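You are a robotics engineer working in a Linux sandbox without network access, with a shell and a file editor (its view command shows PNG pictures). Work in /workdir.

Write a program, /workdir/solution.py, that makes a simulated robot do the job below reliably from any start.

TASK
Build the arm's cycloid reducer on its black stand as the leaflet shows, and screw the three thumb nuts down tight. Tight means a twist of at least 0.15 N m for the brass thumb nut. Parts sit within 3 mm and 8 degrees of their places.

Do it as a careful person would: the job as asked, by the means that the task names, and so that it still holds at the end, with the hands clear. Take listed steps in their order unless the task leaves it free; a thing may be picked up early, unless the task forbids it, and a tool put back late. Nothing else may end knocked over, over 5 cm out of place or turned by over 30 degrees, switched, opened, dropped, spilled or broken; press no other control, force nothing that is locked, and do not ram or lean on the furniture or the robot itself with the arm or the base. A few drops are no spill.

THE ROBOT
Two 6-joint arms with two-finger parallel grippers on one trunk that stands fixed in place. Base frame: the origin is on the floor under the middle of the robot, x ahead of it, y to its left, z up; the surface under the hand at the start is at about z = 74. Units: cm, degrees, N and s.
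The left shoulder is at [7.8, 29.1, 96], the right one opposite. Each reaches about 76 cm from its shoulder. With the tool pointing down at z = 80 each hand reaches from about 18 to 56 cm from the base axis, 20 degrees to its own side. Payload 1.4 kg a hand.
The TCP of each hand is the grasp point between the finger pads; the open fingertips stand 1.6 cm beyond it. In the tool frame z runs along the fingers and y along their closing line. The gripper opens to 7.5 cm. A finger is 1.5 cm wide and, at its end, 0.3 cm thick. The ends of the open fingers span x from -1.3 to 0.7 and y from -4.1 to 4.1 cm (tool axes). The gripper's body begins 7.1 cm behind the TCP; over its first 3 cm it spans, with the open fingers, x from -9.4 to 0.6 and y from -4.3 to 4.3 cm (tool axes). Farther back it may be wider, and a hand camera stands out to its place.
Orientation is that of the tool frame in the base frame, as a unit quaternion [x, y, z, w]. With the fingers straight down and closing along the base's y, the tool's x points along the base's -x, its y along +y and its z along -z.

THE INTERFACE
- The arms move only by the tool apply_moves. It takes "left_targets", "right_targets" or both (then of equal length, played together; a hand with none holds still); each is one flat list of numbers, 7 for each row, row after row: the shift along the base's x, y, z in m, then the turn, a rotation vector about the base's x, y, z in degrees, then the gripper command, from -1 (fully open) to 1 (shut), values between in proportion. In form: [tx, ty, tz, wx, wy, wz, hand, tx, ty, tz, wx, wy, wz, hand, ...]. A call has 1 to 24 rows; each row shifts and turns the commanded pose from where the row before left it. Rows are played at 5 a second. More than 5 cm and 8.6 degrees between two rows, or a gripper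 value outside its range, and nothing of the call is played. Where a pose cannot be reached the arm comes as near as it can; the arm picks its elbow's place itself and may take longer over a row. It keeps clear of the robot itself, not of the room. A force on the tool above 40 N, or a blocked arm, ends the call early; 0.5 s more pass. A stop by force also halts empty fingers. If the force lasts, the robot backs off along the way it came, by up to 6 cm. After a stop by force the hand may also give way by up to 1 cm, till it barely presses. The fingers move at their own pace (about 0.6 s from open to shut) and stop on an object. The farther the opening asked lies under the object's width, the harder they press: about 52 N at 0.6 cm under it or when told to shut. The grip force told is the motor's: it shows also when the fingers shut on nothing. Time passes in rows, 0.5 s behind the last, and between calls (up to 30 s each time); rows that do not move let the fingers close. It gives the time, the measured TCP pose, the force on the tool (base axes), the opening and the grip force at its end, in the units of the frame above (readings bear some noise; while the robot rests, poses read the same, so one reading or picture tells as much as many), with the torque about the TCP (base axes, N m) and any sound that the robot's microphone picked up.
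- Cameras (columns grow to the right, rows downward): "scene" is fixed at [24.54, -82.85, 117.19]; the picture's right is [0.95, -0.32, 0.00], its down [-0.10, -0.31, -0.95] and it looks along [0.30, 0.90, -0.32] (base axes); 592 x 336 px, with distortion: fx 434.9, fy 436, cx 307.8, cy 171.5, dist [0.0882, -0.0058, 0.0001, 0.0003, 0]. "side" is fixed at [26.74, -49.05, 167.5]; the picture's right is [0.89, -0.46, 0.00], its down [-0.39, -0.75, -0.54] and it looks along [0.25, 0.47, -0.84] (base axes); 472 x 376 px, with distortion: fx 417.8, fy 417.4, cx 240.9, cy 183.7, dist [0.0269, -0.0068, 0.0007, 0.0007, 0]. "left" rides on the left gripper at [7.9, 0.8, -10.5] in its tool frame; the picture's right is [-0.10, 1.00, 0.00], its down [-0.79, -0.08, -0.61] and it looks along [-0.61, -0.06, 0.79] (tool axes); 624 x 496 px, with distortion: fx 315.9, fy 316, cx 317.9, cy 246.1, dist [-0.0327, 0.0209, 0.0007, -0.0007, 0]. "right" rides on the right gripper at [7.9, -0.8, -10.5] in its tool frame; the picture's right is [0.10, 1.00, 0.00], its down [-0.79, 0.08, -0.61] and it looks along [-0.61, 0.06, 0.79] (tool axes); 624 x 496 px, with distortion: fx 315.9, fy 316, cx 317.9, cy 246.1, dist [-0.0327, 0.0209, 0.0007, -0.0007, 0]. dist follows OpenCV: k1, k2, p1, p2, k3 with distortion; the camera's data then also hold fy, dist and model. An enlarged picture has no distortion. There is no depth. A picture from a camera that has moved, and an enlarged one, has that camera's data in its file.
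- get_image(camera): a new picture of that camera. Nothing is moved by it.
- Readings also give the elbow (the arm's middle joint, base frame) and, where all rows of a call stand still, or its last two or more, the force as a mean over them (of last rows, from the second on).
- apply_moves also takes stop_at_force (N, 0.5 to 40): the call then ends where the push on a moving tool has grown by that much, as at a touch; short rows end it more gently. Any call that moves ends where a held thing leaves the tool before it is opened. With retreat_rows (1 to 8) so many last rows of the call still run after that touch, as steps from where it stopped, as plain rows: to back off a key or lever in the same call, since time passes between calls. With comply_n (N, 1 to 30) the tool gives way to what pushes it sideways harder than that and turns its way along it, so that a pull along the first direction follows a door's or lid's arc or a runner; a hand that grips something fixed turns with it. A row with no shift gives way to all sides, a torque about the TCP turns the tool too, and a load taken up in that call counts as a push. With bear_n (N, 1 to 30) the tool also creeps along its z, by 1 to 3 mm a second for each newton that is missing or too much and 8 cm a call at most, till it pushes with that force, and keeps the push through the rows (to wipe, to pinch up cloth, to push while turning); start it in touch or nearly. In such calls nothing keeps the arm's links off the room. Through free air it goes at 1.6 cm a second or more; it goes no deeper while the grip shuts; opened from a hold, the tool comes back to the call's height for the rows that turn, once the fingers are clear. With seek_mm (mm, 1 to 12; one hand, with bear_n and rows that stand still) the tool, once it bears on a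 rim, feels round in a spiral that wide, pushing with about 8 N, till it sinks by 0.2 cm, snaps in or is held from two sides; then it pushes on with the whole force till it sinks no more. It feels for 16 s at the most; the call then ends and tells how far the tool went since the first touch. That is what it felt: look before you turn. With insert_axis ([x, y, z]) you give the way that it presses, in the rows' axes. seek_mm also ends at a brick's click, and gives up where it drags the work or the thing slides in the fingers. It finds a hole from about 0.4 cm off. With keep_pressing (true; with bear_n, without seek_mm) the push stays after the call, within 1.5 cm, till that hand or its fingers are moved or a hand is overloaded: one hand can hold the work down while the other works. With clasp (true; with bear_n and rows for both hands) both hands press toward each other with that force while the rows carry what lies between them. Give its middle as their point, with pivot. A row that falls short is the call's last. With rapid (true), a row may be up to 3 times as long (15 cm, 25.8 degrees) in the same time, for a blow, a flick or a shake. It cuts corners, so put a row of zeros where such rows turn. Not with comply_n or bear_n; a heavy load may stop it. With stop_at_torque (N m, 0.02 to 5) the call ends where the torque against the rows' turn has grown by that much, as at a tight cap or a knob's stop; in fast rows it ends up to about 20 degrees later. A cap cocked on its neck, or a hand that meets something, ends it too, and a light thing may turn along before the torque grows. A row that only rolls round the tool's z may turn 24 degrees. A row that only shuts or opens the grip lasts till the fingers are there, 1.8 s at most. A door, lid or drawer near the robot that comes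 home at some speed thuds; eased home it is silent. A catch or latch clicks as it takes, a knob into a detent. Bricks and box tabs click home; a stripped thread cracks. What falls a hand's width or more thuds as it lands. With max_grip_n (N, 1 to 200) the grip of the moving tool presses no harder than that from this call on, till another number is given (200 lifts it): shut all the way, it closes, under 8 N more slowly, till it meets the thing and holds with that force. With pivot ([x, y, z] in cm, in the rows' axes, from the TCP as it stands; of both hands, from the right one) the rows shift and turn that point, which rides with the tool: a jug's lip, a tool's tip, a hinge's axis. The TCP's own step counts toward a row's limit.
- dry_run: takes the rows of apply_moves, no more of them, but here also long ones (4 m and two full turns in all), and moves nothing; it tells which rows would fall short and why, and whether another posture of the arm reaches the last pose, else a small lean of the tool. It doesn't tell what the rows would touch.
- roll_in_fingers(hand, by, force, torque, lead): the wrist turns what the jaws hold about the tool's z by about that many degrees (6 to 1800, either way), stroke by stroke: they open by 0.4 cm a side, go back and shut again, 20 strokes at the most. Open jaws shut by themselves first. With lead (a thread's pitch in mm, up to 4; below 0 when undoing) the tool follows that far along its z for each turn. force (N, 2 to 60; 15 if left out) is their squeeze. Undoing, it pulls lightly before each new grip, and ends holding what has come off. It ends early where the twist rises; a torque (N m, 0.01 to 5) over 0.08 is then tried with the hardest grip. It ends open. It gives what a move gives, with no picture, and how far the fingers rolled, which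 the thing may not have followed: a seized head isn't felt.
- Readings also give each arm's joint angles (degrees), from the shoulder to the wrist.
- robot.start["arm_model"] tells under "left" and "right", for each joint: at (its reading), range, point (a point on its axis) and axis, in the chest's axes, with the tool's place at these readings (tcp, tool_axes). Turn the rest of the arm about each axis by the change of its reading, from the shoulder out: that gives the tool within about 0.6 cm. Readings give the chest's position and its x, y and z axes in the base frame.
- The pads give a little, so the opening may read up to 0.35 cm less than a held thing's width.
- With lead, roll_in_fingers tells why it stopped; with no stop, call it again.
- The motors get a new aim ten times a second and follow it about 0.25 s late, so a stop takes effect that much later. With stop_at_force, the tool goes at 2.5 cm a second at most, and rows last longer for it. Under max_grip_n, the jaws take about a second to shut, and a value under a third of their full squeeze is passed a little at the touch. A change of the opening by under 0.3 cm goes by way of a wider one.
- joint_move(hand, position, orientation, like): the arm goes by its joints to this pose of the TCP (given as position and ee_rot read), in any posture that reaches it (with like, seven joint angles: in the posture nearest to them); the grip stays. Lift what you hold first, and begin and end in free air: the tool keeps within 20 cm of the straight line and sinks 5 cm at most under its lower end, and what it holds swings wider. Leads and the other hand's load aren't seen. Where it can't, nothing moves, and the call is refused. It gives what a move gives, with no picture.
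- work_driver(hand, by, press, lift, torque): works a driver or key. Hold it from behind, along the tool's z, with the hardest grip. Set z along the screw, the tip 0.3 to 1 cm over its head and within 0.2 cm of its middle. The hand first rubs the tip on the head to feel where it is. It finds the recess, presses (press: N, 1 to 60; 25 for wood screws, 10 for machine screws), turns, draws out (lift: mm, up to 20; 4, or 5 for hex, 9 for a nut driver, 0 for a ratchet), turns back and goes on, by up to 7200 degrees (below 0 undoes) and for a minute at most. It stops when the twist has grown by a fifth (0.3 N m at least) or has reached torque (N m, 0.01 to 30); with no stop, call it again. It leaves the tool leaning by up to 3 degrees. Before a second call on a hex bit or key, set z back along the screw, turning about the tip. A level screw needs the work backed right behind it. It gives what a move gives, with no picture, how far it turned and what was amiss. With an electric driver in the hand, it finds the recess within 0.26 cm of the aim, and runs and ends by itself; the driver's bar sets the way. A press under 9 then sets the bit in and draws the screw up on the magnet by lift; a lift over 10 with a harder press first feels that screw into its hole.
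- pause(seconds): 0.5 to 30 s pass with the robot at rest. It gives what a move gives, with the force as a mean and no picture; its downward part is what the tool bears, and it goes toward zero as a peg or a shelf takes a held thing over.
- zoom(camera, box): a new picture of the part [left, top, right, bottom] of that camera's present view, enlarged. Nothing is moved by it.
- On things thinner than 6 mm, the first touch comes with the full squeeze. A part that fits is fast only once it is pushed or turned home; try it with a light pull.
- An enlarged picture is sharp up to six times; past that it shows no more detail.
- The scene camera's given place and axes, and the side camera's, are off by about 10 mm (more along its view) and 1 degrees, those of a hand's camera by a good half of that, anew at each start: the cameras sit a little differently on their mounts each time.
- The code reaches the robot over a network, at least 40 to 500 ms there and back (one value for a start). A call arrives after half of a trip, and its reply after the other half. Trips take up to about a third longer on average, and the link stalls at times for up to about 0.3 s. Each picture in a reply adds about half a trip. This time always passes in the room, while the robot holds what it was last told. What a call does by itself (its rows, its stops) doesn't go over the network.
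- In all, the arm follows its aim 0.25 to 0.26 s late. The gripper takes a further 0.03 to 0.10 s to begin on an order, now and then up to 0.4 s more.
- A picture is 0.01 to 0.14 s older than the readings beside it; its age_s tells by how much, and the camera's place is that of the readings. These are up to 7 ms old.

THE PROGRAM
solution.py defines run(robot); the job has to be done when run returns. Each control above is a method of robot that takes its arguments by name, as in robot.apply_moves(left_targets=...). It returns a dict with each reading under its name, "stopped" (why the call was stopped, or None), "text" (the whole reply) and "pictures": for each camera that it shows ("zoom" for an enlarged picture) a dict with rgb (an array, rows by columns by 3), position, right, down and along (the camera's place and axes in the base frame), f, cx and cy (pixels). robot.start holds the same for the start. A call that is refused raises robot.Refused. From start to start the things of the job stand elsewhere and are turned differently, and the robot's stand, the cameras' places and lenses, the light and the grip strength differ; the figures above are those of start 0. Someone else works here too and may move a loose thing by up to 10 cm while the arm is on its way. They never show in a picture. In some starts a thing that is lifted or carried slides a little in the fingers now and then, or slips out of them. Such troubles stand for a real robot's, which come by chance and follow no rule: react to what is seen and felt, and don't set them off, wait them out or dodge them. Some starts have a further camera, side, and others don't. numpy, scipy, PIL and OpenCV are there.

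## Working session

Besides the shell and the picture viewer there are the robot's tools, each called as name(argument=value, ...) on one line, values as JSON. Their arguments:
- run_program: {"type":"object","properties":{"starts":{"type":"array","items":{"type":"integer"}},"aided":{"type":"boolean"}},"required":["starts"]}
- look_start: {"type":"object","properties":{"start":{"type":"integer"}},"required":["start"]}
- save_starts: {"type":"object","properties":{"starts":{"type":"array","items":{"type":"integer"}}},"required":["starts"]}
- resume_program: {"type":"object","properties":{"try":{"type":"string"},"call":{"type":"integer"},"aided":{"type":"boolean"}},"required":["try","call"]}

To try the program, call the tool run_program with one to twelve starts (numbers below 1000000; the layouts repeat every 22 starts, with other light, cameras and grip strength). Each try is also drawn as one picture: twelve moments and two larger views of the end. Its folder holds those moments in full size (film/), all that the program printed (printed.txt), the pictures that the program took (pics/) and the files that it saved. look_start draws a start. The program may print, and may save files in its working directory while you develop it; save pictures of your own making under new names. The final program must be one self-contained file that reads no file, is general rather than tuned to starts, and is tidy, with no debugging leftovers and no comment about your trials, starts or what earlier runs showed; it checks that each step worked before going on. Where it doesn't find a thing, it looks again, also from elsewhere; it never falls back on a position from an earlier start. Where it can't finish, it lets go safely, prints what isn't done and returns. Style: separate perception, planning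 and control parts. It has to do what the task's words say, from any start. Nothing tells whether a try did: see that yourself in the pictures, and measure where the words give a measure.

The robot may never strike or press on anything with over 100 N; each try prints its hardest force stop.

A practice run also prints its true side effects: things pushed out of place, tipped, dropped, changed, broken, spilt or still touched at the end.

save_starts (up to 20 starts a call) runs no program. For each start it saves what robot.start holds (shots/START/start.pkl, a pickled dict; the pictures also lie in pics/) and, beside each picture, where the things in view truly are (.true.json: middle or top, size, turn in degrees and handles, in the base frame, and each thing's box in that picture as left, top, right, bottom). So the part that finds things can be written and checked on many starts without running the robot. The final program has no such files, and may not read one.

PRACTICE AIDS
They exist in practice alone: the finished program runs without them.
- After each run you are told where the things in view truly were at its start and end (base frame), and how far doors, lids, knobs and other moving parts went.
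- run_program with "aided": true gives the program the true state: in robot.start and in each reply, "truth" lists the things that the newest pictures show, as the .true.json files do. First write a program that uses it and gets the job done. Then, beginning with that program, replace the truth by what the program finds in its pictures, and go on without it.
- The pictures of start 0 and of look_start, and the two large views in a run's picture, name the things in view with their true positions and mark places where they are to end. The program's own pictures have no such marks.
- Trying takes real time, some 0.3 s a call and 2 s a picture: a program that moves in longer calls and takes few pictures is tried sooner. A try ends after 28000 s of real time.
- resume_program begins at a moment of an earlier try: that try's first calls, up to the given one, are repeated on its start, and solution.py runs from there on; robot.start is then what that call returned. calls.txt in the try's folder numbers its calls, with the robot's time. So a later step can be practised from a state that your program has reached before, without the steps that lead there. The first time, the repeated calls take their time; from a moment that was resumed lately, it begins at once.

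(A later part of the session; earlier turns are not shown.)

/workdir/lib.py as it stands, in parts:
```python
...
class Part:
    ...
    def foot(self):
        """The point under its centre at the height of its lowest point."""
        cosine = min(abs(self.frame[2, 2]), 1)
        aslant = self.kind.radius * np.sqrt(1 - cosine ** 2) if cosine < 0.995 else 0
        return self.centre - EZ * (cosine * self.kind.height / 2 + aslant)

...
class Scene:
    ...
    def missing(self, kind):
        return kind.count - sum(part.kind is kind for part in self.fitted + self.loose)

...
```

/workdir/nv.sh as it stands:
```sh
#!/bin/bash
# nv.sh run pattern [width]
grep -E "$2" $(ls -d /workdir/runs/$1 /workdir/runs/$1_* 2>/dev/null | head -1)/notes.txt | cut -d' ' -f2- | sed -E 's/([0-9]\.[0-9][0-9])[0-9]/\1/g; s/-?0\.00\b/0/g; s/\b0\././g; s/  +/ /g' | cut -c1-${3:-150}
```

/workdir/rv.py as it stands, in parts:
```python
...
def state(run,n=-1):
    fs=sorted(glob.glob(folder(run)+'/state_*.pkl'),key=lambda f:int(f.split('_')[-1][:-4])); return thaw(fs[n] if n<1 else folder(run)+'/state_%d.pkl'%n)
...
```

run_program(starts=[14,8,21,18,10,20,12,6,9], aided=true)

```text
start 14: the program ran to its end; ended at 377 s after 153 calls; force stops 0; side effects: none; picture: runs/028_start14/film.png
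truly, at the start (base frame, cm): eccentric cam middle [51.0, 29.9, 74.5], turned 0.0 degrees; small red bearing middle [50.4, 20.9, 74.5], turned 170.0 degrees; lobed disc middle [34.6, 5.5, 74.5], turned -4.0 degrees; bronze roller middle [59.0, -31.2, 74.9], turned 83.0 degrees; bronze roller middle [49.5, -38.6, 74.9], turned -128.0 degrees; bronze roller middle [37.6, -12.9, 74.9], turned 67.0 degrees; bronze roller middle [48.4, 5.5, 74.6], turned -90.0 degrees; bronze roller middle [46.8, -8.7, 74.9], turned -157.0 degrees; bronze roller middle [50.5, -31.8, 74.9], turned 36.0 degrees; bronze roller middle [60.2, -14.3, 74.9], turned -47.0 degrees; bronze roller middle [46.6, 2.2, 74.9], turned 19.0 degrees; output flange middle [72.2, 32.3, 76.1], turned -4.0 degrees; large black bearing middle [43.7, 38.1, 74.5], turned -110.0 degrees; reducer cover middle [75.6, 17.0, 75.0], turned 59.0 degrees; white spacer middle [59.4, -35.9, 74.9], turned -5.0 degrees; white spacer middle [36.2, -23.3, 74.9], turned 171.0 degrees
truly, at the end (base frame, cm): eccentric cam middle [51.0, 29.9, 74.5], turned 0.0 degrees; small red bearing middle [50.4, 20.9, 74.5], turned 170.0 degrees; lobed disc middle [34.6, 5.5, 74.5], turned -4.0 degrees; bronze roller middle [59.0, -31.2, 74.9], turned 83.0 degrees; bronze roller middle [49.5, -38.6, 74.9], turned -128.0 degrees; bronze roller middle [37.6, -12.9, 74.9], turned 67.0 degrees; bronze roller middle [48.4, 5.5, 74.6], turned -90.0 degrees; bronze roller middle [46.8, -8.7, 74.9], turned -157.0 degrees; bronze roller middle [50.5, -31.8, 74.9], turned 36.0 degrees; bronze roller middle [60.2, -14.3, 74.9], turned -47.0 degrees; bronze roller middle [46.6, 2.2, 74.9], turned 19.0 degrees; output flange middle [45.2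, 47.0, 76.1], turned 43.0 degrees; large black bearing middle [43.7, 38.1, 74.5], turned -110.0 degrees; reducer cover middle [75.7, 21.8, 75.0], turned 58.0 degrees; white spacer middle [59.4, -35.9, 74.9], turned -5.0 degrees; white spacer middle [36.2, -23.3, 74.9], turned 171.0 degrees

start 8: the program ran to its end; ended at 496 s after 198 calls; force stops 0; side effects: none; picture: runs/028_start8/film.png
truly, at the start (base frame, cm): eccentric cam middle [29.7, 16.8, 74.5], turned -62.0 degrees; small red bearing middle [44.4, 8.1, 74.5], turned -8.0 degrees; lobed disc middle [45.0, 15.9, 74.5], turned 50.0 degrees; bronze roller middle [48.9, -45.7, 74.9], turned 92.0 degrees; bronze roller middle [47.1, -19.7, 74.6], turned 11.0 degrees; bronze roller middle [56.5, -22.5, 74.9], turned 19.0 degrees; bronze roller middle [57.3, -40.0, 74.9], turned 147.0 degrees; bronze roller middle [39.8, -39.5, 74.9], turned 41.0 degrees; bronze roller middle [44.4, -23.5, 75.9], turned 156.0 degrees; bronze roller middle [27.4, -30.2, 74.9], turned -71.0 degrees; bronze roller middle [39.2, -34.9, 74.9], turned -24.0 degrees; output flange middle [74.7, -7.5, 76.1], turned 140.0 degrees; large black bearing middle [54.2, 11.6, 74.5], turned 129.0 degrees; reducer cover middle [70.9, 7.9, 75.0], turned 92.0 degrees; white spacer middle [33.9, -31.2, 74.9], turned 141.0 degrees; white spacer middle [31.5, -18.6, 74.9], turned 35.0 degrees
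truly, at the end (base frame, cm): eccentric cam middle [29.7, 16.8, 74.5], turned -62.0 degrees; small red bearing middle [44.4, 8.1, 74.5], turned -8.0 degrees; lobed disc middle [45.0, 15.9, 74.5], turned 50.0 degrees; bronze roller middle [48.9, -45.7, 74.9], turned 92.0 degrees; bronze roller middle [47.1, -19.7, 74.6], turned 11.0 degrees; bronze roller middle [56.5, -22.5, 74.9], turned 19.0 degrees; bronze roller middle [57.3, -40.0, 74.9], turned 147.0 degrees; bronze roller middle [39.8, -39.5, 74.9], turned 41.0 degrees; bronze roller middle [44.4, -23.5, 75.9], turned 156.0 degrees; bronze roller middle [27.4, -30.2, 74.9], turned -71.0 degrees; bronze roller middle [39.2, -34.9, 74.9], turned -24.0 degrees; output flange middle [33.5, 1.9, 76.1], turned 111.0 degrees; large black bearing middle [54.2, 11.6, 74.5], turned 129.0 degrees; reducer cover middle [70.9, 7.9, 75.0], turned 92.0 degrees; white spacer middle [33.9, -31.2, 74.9], turned 141.0 degrees; white spacer middle [31.5, -18.6, 74.9], turned 35.0 degrees
Setback: the output flange does not sit well in the fingers

start 21: the program ran to its end; ended at 909 s after 344 calls; force stops 0; side effects: none; picture: runs/028_start21/film.png
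truly, at the start (base frame, cm): eccentric cam middle [42.5, 2.8, 74.5], turned 163.0 degrees; small red bearing middle [67.9, 6.8, 74.5], turned -19.0 degrees; lobed disc middle [40.5, 28.3, 74.5], turned -82.0 degrees; bronze roller middle [42.3, 9.0, 74.9], turned 10.0 degrees; bronze roller middle [48.4, 12.0, 74.9], turned 116.0 degrees; bronze roller middle [66.1, -10.0, 74.9], turned 37.0 degrees; bronze roller middle [40.1, -12.7, 74.9], turned 132.0 degrees; bronze roller middle [69.3, -0.7, 74.9], turned -144.0 degrees; bronze roller middle [48.1, 16.1, 74.9], turned 140.0 degrees; bronze roller middle [54.4, -37.8, 74.9], turned 136.0 degrees; bronze roller middle [63.9, 6.6, 74.9], turned -89.0 degrees; output flange middle [51.1, 21.7, 76.1], turned -167.0 degrees; large black bearing middle [31.2, 8.5, 74.5], turned 86.0 degrees; reducer cover middle [68.9, 28.2, 75.0], turned 49.0 degrees; white spacer middle [61.2, -12.6, 74.9], turned 82.0 degrees; white spacer middle [69.2, -24.9, 74.9], turned -11.0 degrees
truly, at the end (base frame, cm): eccentric cam middle [42.5, 2.8, 74.5], turned 163.0 degrees; small red bearing middle [66.8, 10.9, 74.5], turned -21.0 degrees; lobed disc middle [40.5, 28.3, 74.5], turned -82.0 degrees; bronze roller middle [42.3, 9.0, 74.9], turned 10.0 degrees; bronze roller middle [48.4, 12.0, 74.9], turned 116.0 degrees; bronze roller middle [66.1, -10.0, 74.9], turned 37.0 degrees; bronze roller middle [40.1, -12.7, 74.9], turned 132.0 degrees; bronze roller middle [36.5, -3.7, 74.9], turned -122.0 degrees; bronze roller middle [48.1, 16.1, 74.9], turned 140.0 degrees; bronze roller middle [54.4, -37.8, 74.9], turned 136.0 degrees; bronze roller middle [36.3, 2.3, 74.9], turned -56.0 degrees; output flange middle [44.3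, 43.3, 76.1], turned -131.0 degrees; large black bearing middle [31.2, 8.5, 74.5], turned 86.0 degrees; reducer cover middle [68.9, 28.2, 75.0], turned 49.0 degrees; white spacer middle [61.2, -12.6, 74.9], turned 82.0 degrees; white spacer middle [69.2, -24.9, 74.9], turned -11.0 degrees

start 18: the program ran to its end; ended at 268 s after 121 calls; force stops 0; side effects: none; picture: runs/028_start18/film.png
truly, at the start (base frame, cm): eccentric cam middle [44.8, 27.4, 74.5], turned 162.0 degrees; small red bearing middle [28.4, 7.2, 74.5], turned 130.0 degrees; lobed disc middle [70.2, -11.0, 74.5], turned 135.0 degrees; bronze roller middle [39.6, -29.0, 74.9], turned 71.0 degrees; bronze roller middle [68.4, -21.0, 74.9], turned 126.0 degrees; bronze roller middle [37.3, -33.5, 74.9], turned -88.0 degrees; bronze roller middle [55.9, -32.3, 74.9], turned -100.0 degrees; bronze roller middle [59.8, -15.7, 74.9], turned 54.0 degrees; bronze roller middle [45.3, -28.1, 75.9], turned -34.0 degrees; bronze roller middle [62.5, -36.8, 74.9], turned -69.0 degrees; bronze roller middle [59.2, -35.4, 74.9], turned 22.0 degrees; output flange middle [32.7, 29.1, 76.1], turned -115.0 degrees; large black bearing middle [50.5, 19.2, 74.5], turned -80.0 degrees; reducer cover middle [66.4, 16.2, 75.0], turned 120.0 degrees; white spacer middle [38.7, -3.1, 74.9], turned -91.0 degrees; white spacer middle [56.2, -18.1, 74.9], turned 73.0 degrees
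truly, at the end (base frame, cm): eccentric cam middle [44.8, 27.4, 74.5], turned 162.0 degrees; small red bearing middle [28.4, 7.2, 74.5], turned 130.0 degrees; lobed disc middle [70.2, -11.0, 74.5], turned 135.0 degrees; bronze roller middle [39.6, -29.0, 74.9], turned 71.0 degrees; bronze roller middle [37.3, -33.5, 74.9], turned -88.0 degrees; bronze roller middle [55.9, -32.3, 74.9], turned -100.0 degrees; bronze roller middle [59.8, -15.7, 74.9], turned 54.0 degrees; bronze roller middle [45.3, -28.1, 75.9], turned -34.0 degrees; bronze roller middle [62.5, -36.8, 74.9], turned -69.0 degrees; bronze roller middle [59.2, -35.4, 74.9], turned 22.0 degrees; output flange middle [32.7, 29.1, 76.1], turned -115.0 degrees; large black bearing middle [50.5, 19.2, 74.5], turned -80.0 degrees; reducer cover middle [66.4, 16.2, 75.0], turned 120.0 degrees; white spacer middle [38.7, -3.1, 74.9], turned -91.0 degrees; white spacer middle [56.2, -18.1, 74.9], turned 73.0 degrees; white spacer middle [38.7, -18.0, 74.9], turned 97.0 degrees

start 10: the program ran to its end; ended at 338 s after 139 calls; force stops 0; side effects: none; picture: runs/028_start10/film.png
truly, at the start (base frame, cm): eccentric cam middle [67.1, 2.0, 74.5], turned 131.0 degrees; small red bearing middle [59.1, 9.7, 74.5], turned -108.0 degrees; lobed disc middle [27.8, 2.8, 74.5], turned -122.0 degrees; bronze roller middle [53.3, -20.7, 74.9], turned 16.0 degrees; bronze roller middle [61.5, -9.9, 74.9], turned 26.0 degrees; bronze roller middle [57.5, -21.3, 74.9], turned -36.0 degrees; bronze roller middle [67.5, -11.0, 74.9], turned 112.0 degrees; bronze roller middle [44.5, -32.7, 74.9], turned -103.0 degrees; bronze roller middle [36.7, 16.8, 74.9], turned 61.0 degrees;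 bronze roller middle [32.3, -4.8, 74.9], turned -69.0 degrees; bronze roller middle [41.5, -27.0, 74.9], turned -116.0 degrees; output flange middle [68.4, 8.3, 76.1], turned 13.0 degrees; large black bearing middle [46.7, 38.7, 74.5], turned -118.0 degrees; reducer cover middle [70.1, 22.0, 75.0], turned -102.0 degrees; white spacer middle [35.7, 11.6, 74.9], turned 108.0 degrees; white spacer middle [70.6, -23.6, 74.9], turned -24.0 degrees
truly, at the end (base frame, cm): eccentric cam middle [67.1, 2.0, 74.5], turned 131.0 degrees; small red bearing middle [48.4, 27.6, 74.5], turned -124.0 degrees; lobed disc middle [27.8, 2.8, 74.5], turned -122.0 degrees; bronze roller middle [53.3, -20.7, 74.9], turned 16.0 degrees; bronze roller middle [61.5, -9.9, 74.9], turned 26.0 degrees; bronze roller middle [57.5, -21.3, 74.9], turned -36.0 degrees; bronze roller middle [67.5, -11.0, 74.9], turned 112.0 degrees; bronze roller middle [44.5, -32.7, 74.9], turned -103.0 degrees; bronze roller middle [36.7, 16.8, 74.9], turned 61.0 degrees; bronze roller middle [32.3, -4.8, 74.9], turned -69.0 degrees; bronze roller middle [41.5, -27.0, 74.9], turned -116.0 degrees; output flange middle [68.4, 8.3, 76.1], turned 13.0 degrees; large black bearing middle [46.7, 38.7, 74.5], turned -118.0 degrees; reducer cover middle [70.1, 22.0, 75.0], turned -102.0 degrees; white spacer middle [35.7, 11.6, 74.9], turned 108.0 degrees; white spacer middle [70.6, -23.6, 74.9], turned -24.0 degrees
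Setback: the small red bearing does not sit well in the fingers

start 20: the program ran to its end; ended at 386 s after 140 calls; force stops 0; side effects: none; picture: runs/028_start20/film.png
truly, at the start (base frame, cm): eccentric cam middle [43.4, 20.1, 74.5], turned 41.0 degrees; small red bearing middle [50.6, 19.4, 74.5], turned -132.0 degrees; lobed disc middle [32.9, 25.0, 74.5], turned -173.0 degrees; bronze roller middle [58.9, 17.1, 74.9], turned 91.0 degrees; bronze roller middle [57.3, -6.9, 74.9], turned -4.0 degrees; bronze roller middle [54.0, -9.4, 74.9], turned -109.0 degrees; bronze roller middle [58.9, 1.0, 74.6], turned 91.0 degrees; bronze roller middle [40.2, -4.0, 74.9], turned -51.0 degrees; bronze roller middle [54.0, -24.8, 74.9], turned 131.0 degrees; bronze roller middle [51.8, -13.4, 74.9], turned 164.0 degrees; bronze roller middle [69.3, -17.1, 74.9], turned -46.0 degrees; output flange middle [43.3, 30.4, 76.1], turned -114.0 degrees; large black bearing middle [40.0, 40.5, 74.5], turned 83.0 degrees; reducer cover middle [70.3, 19.3, 75.0], turned 74.0 degrees; white spacer middle [36.3, 19.0, 74.9], turned 76.0 degrees; white spacer middle [57.4, -15.0, 74.9], turned -85.0 degrees
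truly, at the end (base frame, cm): eccentric cam middle [43.4, 20.1, 74.5], turned 41.0 degrees; small red bearing middle [50.6, 19.4, 74.5], turned -132.0 degrees; lobed disc middle [32.9, 25.0, 74.5], turned -173.0 degrees; bronze roller middle [58.9, 17.1, 74.9], turned 91.0 degrees; bronze roller middle [57.3, -6.9, 74.9], turned -4.0 degrees; bronze roller middle [54.0, -9.4, 74.9], turned -109.0 degrees; bronze roller middle [60.4, -5.5, 74.6], turned -89.0 degrees; bronze roller middle [40.2, -4.0, 74.9], turned -51.0 degrees; bronze roller middle [54.0, -24.8, 74.9], turned 131.0 degrees; bronze roller middle [51.8, -13.4, 74.9], turned 164.0 degrees; bronze roller middle [69.3, -17.1, 74.9], turned -46.0 degrees; output flange middle [31.9, 2.4, 76.1], turned 170.0 degrees; large black bearing middle [40.0, 40.5, 74.5], turned 83.0 degrees; reducer cover middle [70.3, 19.3, 75.0], turned 74.0 degrees; white spacer middle [36.3, 19.0, 74.9], turned 76.0 degrees; white spacer middle [57.4, -15.0, 74.9], turned -85.0 degrees

start 12: the program ran to its end; ended at 281 s after 119 calls; force stops 0; side effects: none; picture: runs/028_start12/film.png
truly, at the start (base frame, cm): eccentric cam middle [32.6, 5.1, 74.5], turned -103.0 degrees; small red bearing middle [32.3, 26.8, 74.5], turned -142.0 degrees; lobed disc middle [25.7, 26.0, 74.5], turned -173.0 degrees; bronze roller middle [53.1, -8.2, 74.9], turned -67.0 degrees; bronze roller middle [59.7, 4.9, 74.9], turned -180.0 degrees; bronze roller middle [27.4, -29.8, 74.9], turned 25.0 degrees; bronze roller middle [37.3, 14.7, 74.9], turned 63.0 degrees; bronze roller middle [43.8, 22.2, 74.9], turned 138.0 degrees; bronze roller middle [60.0, -7.8, 74.9], turned 129.0 degrees; bronze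 roller middle [33.2, -24.8, 74.9], turned 25.0 degrees; bronze roller middle [54.2, -17.1, 74.9], turned -104.0 degrees; output flange middle [76.6, 15.0, 76.1], turned -26.0 degrees; large black bearing middle [55.7, 23.6, 74.5], turned -165.0 degrees; reducer cover middle [46.2, 47.7, 75.0], turned 16.0 degrees; white spacer middle [34.0, 1.0, 74.9], turned 101.0 degrees; white spacer middle [66.3, -2.2, 74.9], turned -152.0 degrees
truly, at the end (base frame, cm): eccentric cam middle [32.6, 5.1, 74.5], turned -103.0 degrees; small red bearing middle [32.3, 26.8, 74.5], turned -142.0 degrees; lobed disc middle [25.7, 26.0, 74.5], turned -173.0 degrees; bronze roller middle [53.1, -8.2, 74.9], turned -67.0 degrees; bronze roller middle [28.4, -6.6, 74.9], turned 125.0 degrees; bronze roller middle [27.4, -29.8, 74.9], turned 25.0 degrees; bronze roller middle [37.3, 14.7, 74.9], turned 63.0 degrees; bronze roller middle [43.8, 22.2, 74.9], turned 138.0 degrees; bronze roller middle [60.0, -7.8, 74.9], turned 129.0 degrees; bronze roller middle [33.2, -24.8, 74.9], turned 25.0 degrees; bronze roller middle [54.2, -17.1, 74.9], turned -104.0 degrees; output flange middle [76.6, 15.0, 76.1], turned -26.0 degrees; large black bearing middle [55.7, 23.6, 74.5], turned -165.0 degrees; reducer cover middle [46.2, 47.7, 75.0], turned 16.0 degrees; white spacer middle [34.0, 1.0, 74.9], turned 101.0 degrees; white spacer middle [66.3, -2.2, 74.9], turned -152.0 degrees
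Setback: the bronze roller does not sit well in the fingers

start 6: the program ran to its end; ended at 241 s after 91 calls; force stops 0; side effects: none; picture: runs/028_start6/film.png
truly, at the start (base frame, cm): eccentric cam middle [65.1, 6.3, 74.5], turned 31.0 degrees; small red bearing middle [48.5, 11.2, 74.5], turned 58.0 degrees; lobed disc middle [33.9, -9.8, 74.5], turned -6.0 degrees; bronze roller middle [40.7, -42.8, 74.9], turned -70.0 degrees; bronze roller middle [58.5, -35.6, 74.9], turned 66.0 degrees; bronze roller middle [35.7, -18.1, 74.6], turned 49.0 degrees; bronze roller middle [27.0, -21.9, 74.9], turned -101.0 degrees; bronze roller middle [35.3, -37.9, 74.9], turned -157.0 degrees; bronze roller middle [56.4, -28.2, 74.9], turned 30.0 degrees; bronze roller middle [39.1, -57.1, 74.9], turned -66.0 degrees; bronze roller middle [42.5, -48.1, 74.9], turned -144.0 degrees; output flange middle [63.9, -8.4, 76.1], turned 61.0 degrees; large black bearing middle [45.0, 2.2, 74.5], turned -111.0 degrees; reducer cover middle [77.3, -19.1, 75.0], turned -75.0 degrees; white spacer middle [35.6, -27.3, 74.9], turned 49.0 degrees; white spacer middle [39.0, -34.4, 74.9], turned -43.0 degrees
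truly, at the end (base frame, cm): eccentric cam middle [65.1, 6.3, 74.5], turned 31.0 degrees; small red bearing middle [48.5, 11.2, 74.5], turned 58.0 degrees; lobed disc middle [33.9, -9.8, 74.5], turned -6.0 degrees; bronze roller middle [40.7, -42.8, 74.9], turned -70.0 degrees; bronze roller middle [58.5, -35.6, 74.9], turned 66.0 degrees; bronze roller middle [35.7, -18.1, 74.6], turned 49.0 degrees; bronze roller middle [27.0, -21.9, 74.9], turned -101.0 degrees; bronze roller middle [35.3, -37.9, 74.9], turned -157.0 degrees; bronze roller middle [39.1, -57.1, 74.9], turned -66.0 degrees; bronze roller middle [42.5, -48.1, 74.9], turned -144.0 degrees; output flange middle [63.9, -8.4, 76.1], turned 61.0 degrees; large black bearing middle [45.0, 2.2, 74.5], turned -111.0 degrees; reducer cover middle [77.3, -19.1, 75.0], turned -75.0 degrees; white spacer middle [35.6, -27.3, 74.9], turned 49.0 degrees; white spacer middle [17.2, -47.7, 74.9], turned -84.0 degrees; white spacer middle [39.0, -34.4, 74.9], turned -43.0 degrees

start 9: the program ran to its end; ended at 900 s after 330 calls; force stops 0; side effects: none; picture: runs/028_start9/film.png
truly, at the start (base frame, cm): eccentric cam middle [43.0, 30.7, 74.5], turned 96.0 degrees; small red bearing middle [31.5, 16.8, 74.5], turned 120.0 degrees; lobed disc middle [72.1, 0.2, 74.5], turned 80.0 degrees; bronze roller middle [46.2, -32.8, 75.9], turned -58.0 degrees; bronze roller middle [50.0, -40.7, 74.9], turned 51.0 degrees; bronze roller middle [36.2, -31.2, 74.9], turned 141.0 degrees; bronze roller middle [42.0, -10.6, 74.9], turned -87.0 degrees; bronze roller middle [53.9, 2.2, 74.9], turned 50.0 degrees; bronze roller middle [70.7, -16.7, 74.9], turned 114.0 degrees; bronze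 roller middle [37.1, -37.0, 74.9], turned -102.0 degrees; bronze roller middle [60.0, -30.6, 74.9], turned -125.0 degrees; output flange middle [47.6, 9.9, 76.1], turned 72.0 degrees; large black bearing middle [36.9, -7.0, 74.5], turned 114.0 degrees; reducer cover middle [65.9, 16.4, 75.0], turned -177.0 degrees; white spacer middle [73.9, -12.4, 74.9], turned 147.0 degrees; white spacer middle [36.2, -12.5, 74.9], turned 26.0 degrees
truly, at the end (base frame, cm): eccentric cam middle [43.0, 30.7, 74.5], turned 96.0 degrees; small red bearing middle [31.5, 16.8, 74.5], turned 120.0 degrees; lobed disc middle [72.2, 0.8, 74.5], turned 81.0 degrees; bronze roller middle [46.2, -32.8, 75.9], turned -58.0 degrees; bronze roller middle [50.0, -40.7, 74.9], turned 51.0 degrees; bronze roller middle [36.2, -31.2, 74.9], turned 141.0 degrees; bronze roller middle [42.0, -10.6, 74.9], turned -87.0 degrees; bronze roller middle [53.9, 2.2, 74.9], turned 50.0 degrees; bronze roller middle [70.7, -16.7, 74.9], turned 114.0 degrees; bronze roller middle [37.1, -37.0, 74.9], turned -102.0 degrees; bronze roller middle [60.0, -30.6, 74.9], turned -125.0 degrees; output flange middle [47.6, 9.9, 76.1], turned 72.0 degrees; large black bearing middle [36.9, -7.0, 74.5], turned 114.0 degrees; reducer cover middle [65.9, 16.4, 75.0], turned -177.0 degrees; white spacer middle [73.9, -12.4, 74.9], turned 147.0 degrees; white spacer middle [36.2, -12.5, 74.9], turned 26.0 degrees
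```

```bash
cd /workdir; for s in 14 8 21 18 10 20 12; do echo == $s; ./nv.sh 028_start$s 'plan|pick|sweep|SETB|STOP|EXC|SOUND|set down' 130 | sed 's/\[\[.*\]\] \[\[.*//'| awk '{k=$0; sub(/^p[0-9]+ t[0-9]+ /,"",k); if(!(k in s)){print}; s[k]=1}' | grep -v 'plan [a-z ]*$'; done
```

```text
== 14
p44 t230 plan slide brass thumb nut (70.82 3.42 74) 84.77 11.53 left (-1.19 7.91 0) True
p45 t242 pick brass thumb nut left moved (.07 -.08 0) 0 joints (-19.20 76.51 -51.19 10.72 -8.72 6.89) -52.17 aside
p46 t248 pick output flange left moved (.08 0 0) 0 joints (7.03 67.55 -32.07 3.43 -22.60 17.80) -32.53 
p48 t276 sweep from (-.16 -.01 .01) (-8.2 2.3 3.9)
p51 t294 set down (45.65 46.47 74.12) 1.05
p52 t309 plan slide cover (76.96 14.74 74) 22.98 3.92 left (.01 6 0) False
p53 t329 pick cover left moved (-.15 -.35 0) 0 joints (-16.59 86.45 -53.98 -13.90 15.59 37.80) -53.74 
p53 t339 sweep from (.02 .30 -.11) (-4.2 1.1 .8)
== 8
p38 t174 plan slide brass thumb nut (65.02 -7.77 74) 36.66 11.60 right (2.35 -7.64 0) True
p39 t196 pick brass thumb nut right moved (0 -.16 0) 0 joints (13.03 67.80 -37.11 17.60 39.13 -38.97) -36.98 
p40 t208 pick output flange right moved (.27 .18 0) 0 joints (13.33 81.93 -54.57 .13 24.64 -15.24) -56.98 
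p41 t236 set down (33.52 2.45 74.40) 1.78
p42 t244 pick output flange right moved (-.08 -.13 0) 0 joints (49.41 28.07 31.77 -6.67 3.45 -7.42) 31.99 
p44 t264 SETBACK the output flange does not sit well in the fingers
p44 t281 set down (33.31 2.15 74.21) .37
p44 t283 plan slide brass thumb nut (65.02 -7.93 74) 36.18 11.79 right (4.50 -6.61 0) True
p45 t302 pick brass thumb nut right moved (-.06 -.29 0) 0 joints (18.16 62.30 -28.87 11.21 14.59 -17.08) -28.08 aside
p46 t307 pick output flange right moved (-.12 .10 0) 0 joints (44.58 26.89 40.82 -21.47 18.49 -21.41) 40.75 
p48 t336 sweep from (.61 .37 .80) (-7.6 -1.6 .4)
p51 t367 set down (33.52 2.23 74.25) .92
p52 t375 plan slide brass thumb nut (65.17 -8.20 74) 33.95 10.09 right (0 -10 0) True
p53 t395 pick brass thumb nut right moved (-.17 .20 0) 0 joints (12.56 68.06 -37.68 18.21 39.43 -39.43) -36.71 
p54 t401 pick output flange right moved (-.04 0 0) 0 joints (42.60 27.80 42.84 -26.86 23.73 -24.19) 42.85 
p56 t427 sweep from (-.02 .11 .01) (-.41 -.83 1.84)
p59 t456 set down (33.34 2.2 74.29) 1.18
== 21
p45 t225 plan slide small red bearing (69.11 7.20 74) 18.75 8.24 left (.59 3.95 0) True
p45 t225 plan slide bronze roller (65.34 7.12 74) 33.89 16.09 left (.59 3.95 0) True
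p45 t225 plan slide brass thumb nut (74.96 5.34 74) 77.21 9.25 left (-2.60 5.40 0) True
p46 t265 pick small red bearing left moved (.20 -.09 0) 0 joints (-19.92 66.20 -29.30 1.94 -1.88 .89) -30.57 
p47 t269 pick output flange left moved (.24 .16 0) 0 joints (-11.87 32.41 36.15 -25.18 5.91 -5.53) 35.59 
p49 t291 sweep from (-.19 .04 .03) (-.9 .9 2.4)
p52 t305 set down (45.73 44.03 73.95) .78
p53 t319 plan slide bronze roller (65.37 7.12 74) 32.81 16.09 left (.59 3.95 0) True
p53 t319 plan slide brass thumb nut (74.96 5.34 74) 77.21 9.41 left (-1.73 3.60 0) True
p54 t354 pick brass thumb nut left moved (.14 -.04 0) 0 joints (-19.64 79.43 -47.74 -4.92 -2.34 .65) -49.16 
p55 t362 pick output flange left moved (-.10 0 0) 0 joints (20.62 33.76 59.46 -64.00 -4.51 1.80) 59.72 
p57 t389 sweep from (-.18 -.01 .11) (.9 -.1 1.7)
p60 t408 set down (33.29 -2.25 74.03) .66
p61 t427 plan slide bronze roller (65.36 7.11 74) 33.24 16.09 left (.59 3.95 0) True
p62 t458 pick bronze roller left moved (.1 .06 0) 0 joints (-19.56 64.44 -33.30 16.22 -8.08 7.35) -33.74 aside
p63 t463 pick output flange left moved (-.21 .12 0) 0 joints (-48.07 25.86 42.24 -18.54 -7.07 6.83) 42.83 
p65 t490 sweep from (-.04 .10 .01) (-8.7 2.9 .6)
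p68 t507 set down (33.29 -2.13 73.99) 1.45
p69 t523 plan slide bronze roller (65.38 7.14 74) 32.42 16.09 left (.59 3.95 0) True
p70 t554 pick bronze roller left moved (.09 .01 0) 0 joints (-19.53 64.48 -33.37 16.27 -8.10 7.38) -33.93 aside
p71 t559 pick output flange left moved (-.09 .07 0) 0 joints (-49.66 25.60 42.84 -19.28 -1.54 1.03) 43.13 
p73 t585 sweep from (-.10 .01 .02) (-7.4 2 1)
p76 t602 set down (33.58 -2.15 73.99) .46
p77 t618 plan slide bronze roller (65.41 7.27 74) 30.20 16.08 left (-.59 3.95 0) True
p78 t652 pick bronze roller left moved (.08 .04 0) 0 joints (-19.39 64.42 -33.25 16.22 -8.20 7.48) -33.67 aside
p79 t657 pick output flange left moved (-.25 -.05 0) 0 joints (-49.26 25.89 42.31 -19.04 -1.94 1.44) 42.61 
p81 t684 sweep from (-.05 .15 .02) (-1.4 .3 1.2)
p84 t698 set down (45.60 43.98 73.90) .36
p86 t735 pick bronze roller left moved (-.02 -.24 0) 0 joints (-9.11 76.09 -45.87 27.74 -49.91 47.34) -45.76 
p87 t754 set down (37.84 2.39 73.93) .60
p87 t757 plan slide bronze roller (70.65 -.34 74) 38.39 10.06 right (1.27 -3.79 0) False
p88 t788 pick bronze roller right moved (.35 .21 0) 0 joints (23.20 82.57 -55.20 9.29 -3.57 -5.71) -56.69 
p88 t804 sweep from (-.4 -.36 -.22) (3.7 1.3 -.8)
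p92 t871 pick bronze roller right moved (.07 .17 0) 0 joints (21.80 82.07 -52.81 5.30 -.16 -2.03) -54.40 
p93 t895 set down (38.04 -3.19 73.79) .17
== 18
p46 t200 plan slide brass thumb nut (72.19 -3.85 74) 58.28 6.11 right (-1.60 5.78 0) False
p47 t224 pick brass thumb nut right moved (.09 .40 0) 0 joints (19.16 81.41 -49.85 2.41 -.78 104.99) -51.55 
p47 t230 sweep from (-.02 .18 .24) (-6.3 -2.6 2.7)
== 10
p43 t190 plan slide small red bearing (59.38 11.69 74) 20.66 3.77 left (.09 5.99 0) False
p44 t225 pick small red bearing left moved (.03 .14 0) 0 joints (-19.69 69.96 -45.61 43.16 7.40 -16.71) -45.50 aside
p44 t240 sweep from (-.04 .07 -.06) (5.4 -1.6 .2)
p49 t287 pick small red bearing left moved (-.20 -.11 0) 0 joints (-19.35 70.02 -46.05 50.83 15.67 -46.68) -44.76 aside
p50 t309 SETBACK the small red bearing does not sit well in the fingers
p50 t325 set down (47.70 29.28 73.77) 1.07
== 20
p37 t195 plan slide bronze roller (58.28 2.89 74) 50.95 9.14 right (2.35 -7.64 0) True
p38 t239 pick bronze roller right moved (-.15 .07 0) 0 joints (27.17 68.80 -45.88 33.27 11.79 -12.76) -45.05 
p39 t260 pick output flange left moved (.28 -.24 0) 0 joints (2.09 26.06 26.54 18.21 .15 -8.90) 26.00 
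p40 t281 set down (30.98 -3.92 74.08) 1.34
p41 t297 pick output flange right moved (.32 .43 0) 0 joints (43.17 17.88 49.02 -11.55 2.06 .78) 47.77 
p43 t329 sweep from (-.02 -.20 0) (1 .5 1.7)
p46 t348 set down (31.15 3.53 73.97) 1.23
== 12
p45 t238 pick bronze roller left moved (-.54 .55 0) 0 joints (-26.87 67.24 -39.98 30.89 7.85 -17.55) -35.24 aside
p46 t248 SETBACK the bronze roller does not sit well in the fingers
p46 t263 set down (27.38 -5.97 73.93) 1.32
```

```bash
cd /workdir && ./nv.sh 028_start6 'plan|pick|scan|SETB|STOP|EXC' 100 | tail -12;  ./nv.sh 028_start9 'plan slide|pick|sweep|inspect|SETB|STOP|EXC' 150 | head -16; python - <<'E'
from rv import *
sc=state('028_start6',0).scene
print([(p.foot.round(1),round(p.support,2)) for p in sc.loose+sc.doubtful if p.kind is COVER],sc.stand[:3,3],[(k.name,sc.missing(k)) for k in KINDS if sc.missing(k)])
E
python rv.py 028_start9 dragged 0.5 && python - <<'E'
import cv2
im=cv2.imread('/workdir/v/a.png'); cv2.imwrite('/workdir/v/a.png',im[:500])
E
```

```text
p25 t145 scan (52 -1.2 74) [[output flange (65.22 -5.57 73.71) .69 False] [brass thumb nut (57.63 -8
p26 t149 scan (34.8 3.2 74) [[lobed disc (35.05 -8.61 73.80) .69 False] [large black bearing (45.66 
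p27 t159 scan (38 -36.8 74) [[bronze roller (43.71 -41.18 73.96) .70 False] [bronze roller (45.70 -4
p28 t164 scan (62.8 -29.2 74) [[bronze roller (61.39 -33.02 74.03) .72 False] [bronze roller (58.99 
p29 t169 scan (28.4 -32.4 74) [[bronze roller (28.84 -20.85 73.93) .70 False] [white spacer (41.16 -
p30 t173 scan (34 -49.6 74) [[brass thumb nut (29.96 -55.50 74.36) .70 False] [bronze roller (43.91 
p31 t180 scan (51.6 9.6 74) [[eccentric cam (66.08 9.30 73.75) .91 False] [large black bearing (45.9
p32 t184 scan (22.8 -12.8 74) [[bronze roller (28.80 -21.02 73.79) .68 False]]
p33 t192 scan (54.8 -52.8 74) [[bronze roller (42.78 -55.76 74.21) .74 False] [brass thumb nut (58.1
p34 t200 scan (28.4 9.6 74) []
p35 t206 scan (22.8 -46 74) [[brass thumb nut (30.06 -55.46 74.28) .71 False] [bronze roller (38.43 
p36 t212 scan (71.6 -11.6 74) [[cover (78.23 -16.19 73.91) .79 False] [output flange (65.60 -5.56 74
p43 t203 plan slide lobed disc (71.72 1.24 74) 32.70 4.26 right (-.51 3.96 0) False
p44 t222 inspect lobed disc .73 0 (72.36 1.38 74.23) (.27 -.67)
p44 t222 pick lobed disc right moved (.64 .13 0) 0 joints (23.72 81.08 -39.74 -18.94 -16.14 71.12) -44.14 
p44 t233 sweep from (.30 .35 1.51) (0 .1 2.7)
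p47 t260 plan slide lobed disc (72.57 1.74 74) 57.65 5.90 right (-1.33 3.77 0) False
p48 t277 inspect lobed disc .78 0 (72.59 1.65 74.20) (.36 -.59)
p48 t277 pick lobed disc right moved (.02 -.08 0) 0 joints (19.66 87.97 -52.52 -13.86 -1.02 77.42) -52.10 
p48 t290 sweep from (.06 .16 .50) (-4.9 -2.9 2.2)
p51 t309 plan slide lobed disc (72.56 1.69 74) 58.04 5.86 right (-1.33 3.77 0) False
p52 t325 inspect lobed disc .77 0 (72.59 1.66 74.18) (.36 -.59)
p52 t325 pick lobed disc right moved (.03 -.02 0) 0 joints (19.62 87.85 -52.27 -13.99 -1.02 77.42) -52.16 
p52 t339 sweep from (.12 .06 .49) (-3 -1.7 1.1)
p55 t359 plan slide lobed disc (72.56 1.68 74) 58.09 5.86 right (-1.33 3.77 0) False
p56 t375 inspect lobed disc .77 0 (72.62 1.67 74.22) (.32 -.59)
p56 t375 pick lobed disc right moved (.05 0 0) 0 joints (19.61 87.82 -52.21 -14.02 -1.02 77.42) -52.36 
p56 t387 sweep from (.23 -.30 .12) (-2.2 -.5 2.8)
[(array([ 76.7, -16.3,  75. ]), np.float64(0.79))] [ 47.713 -21.138  80.198] []
```

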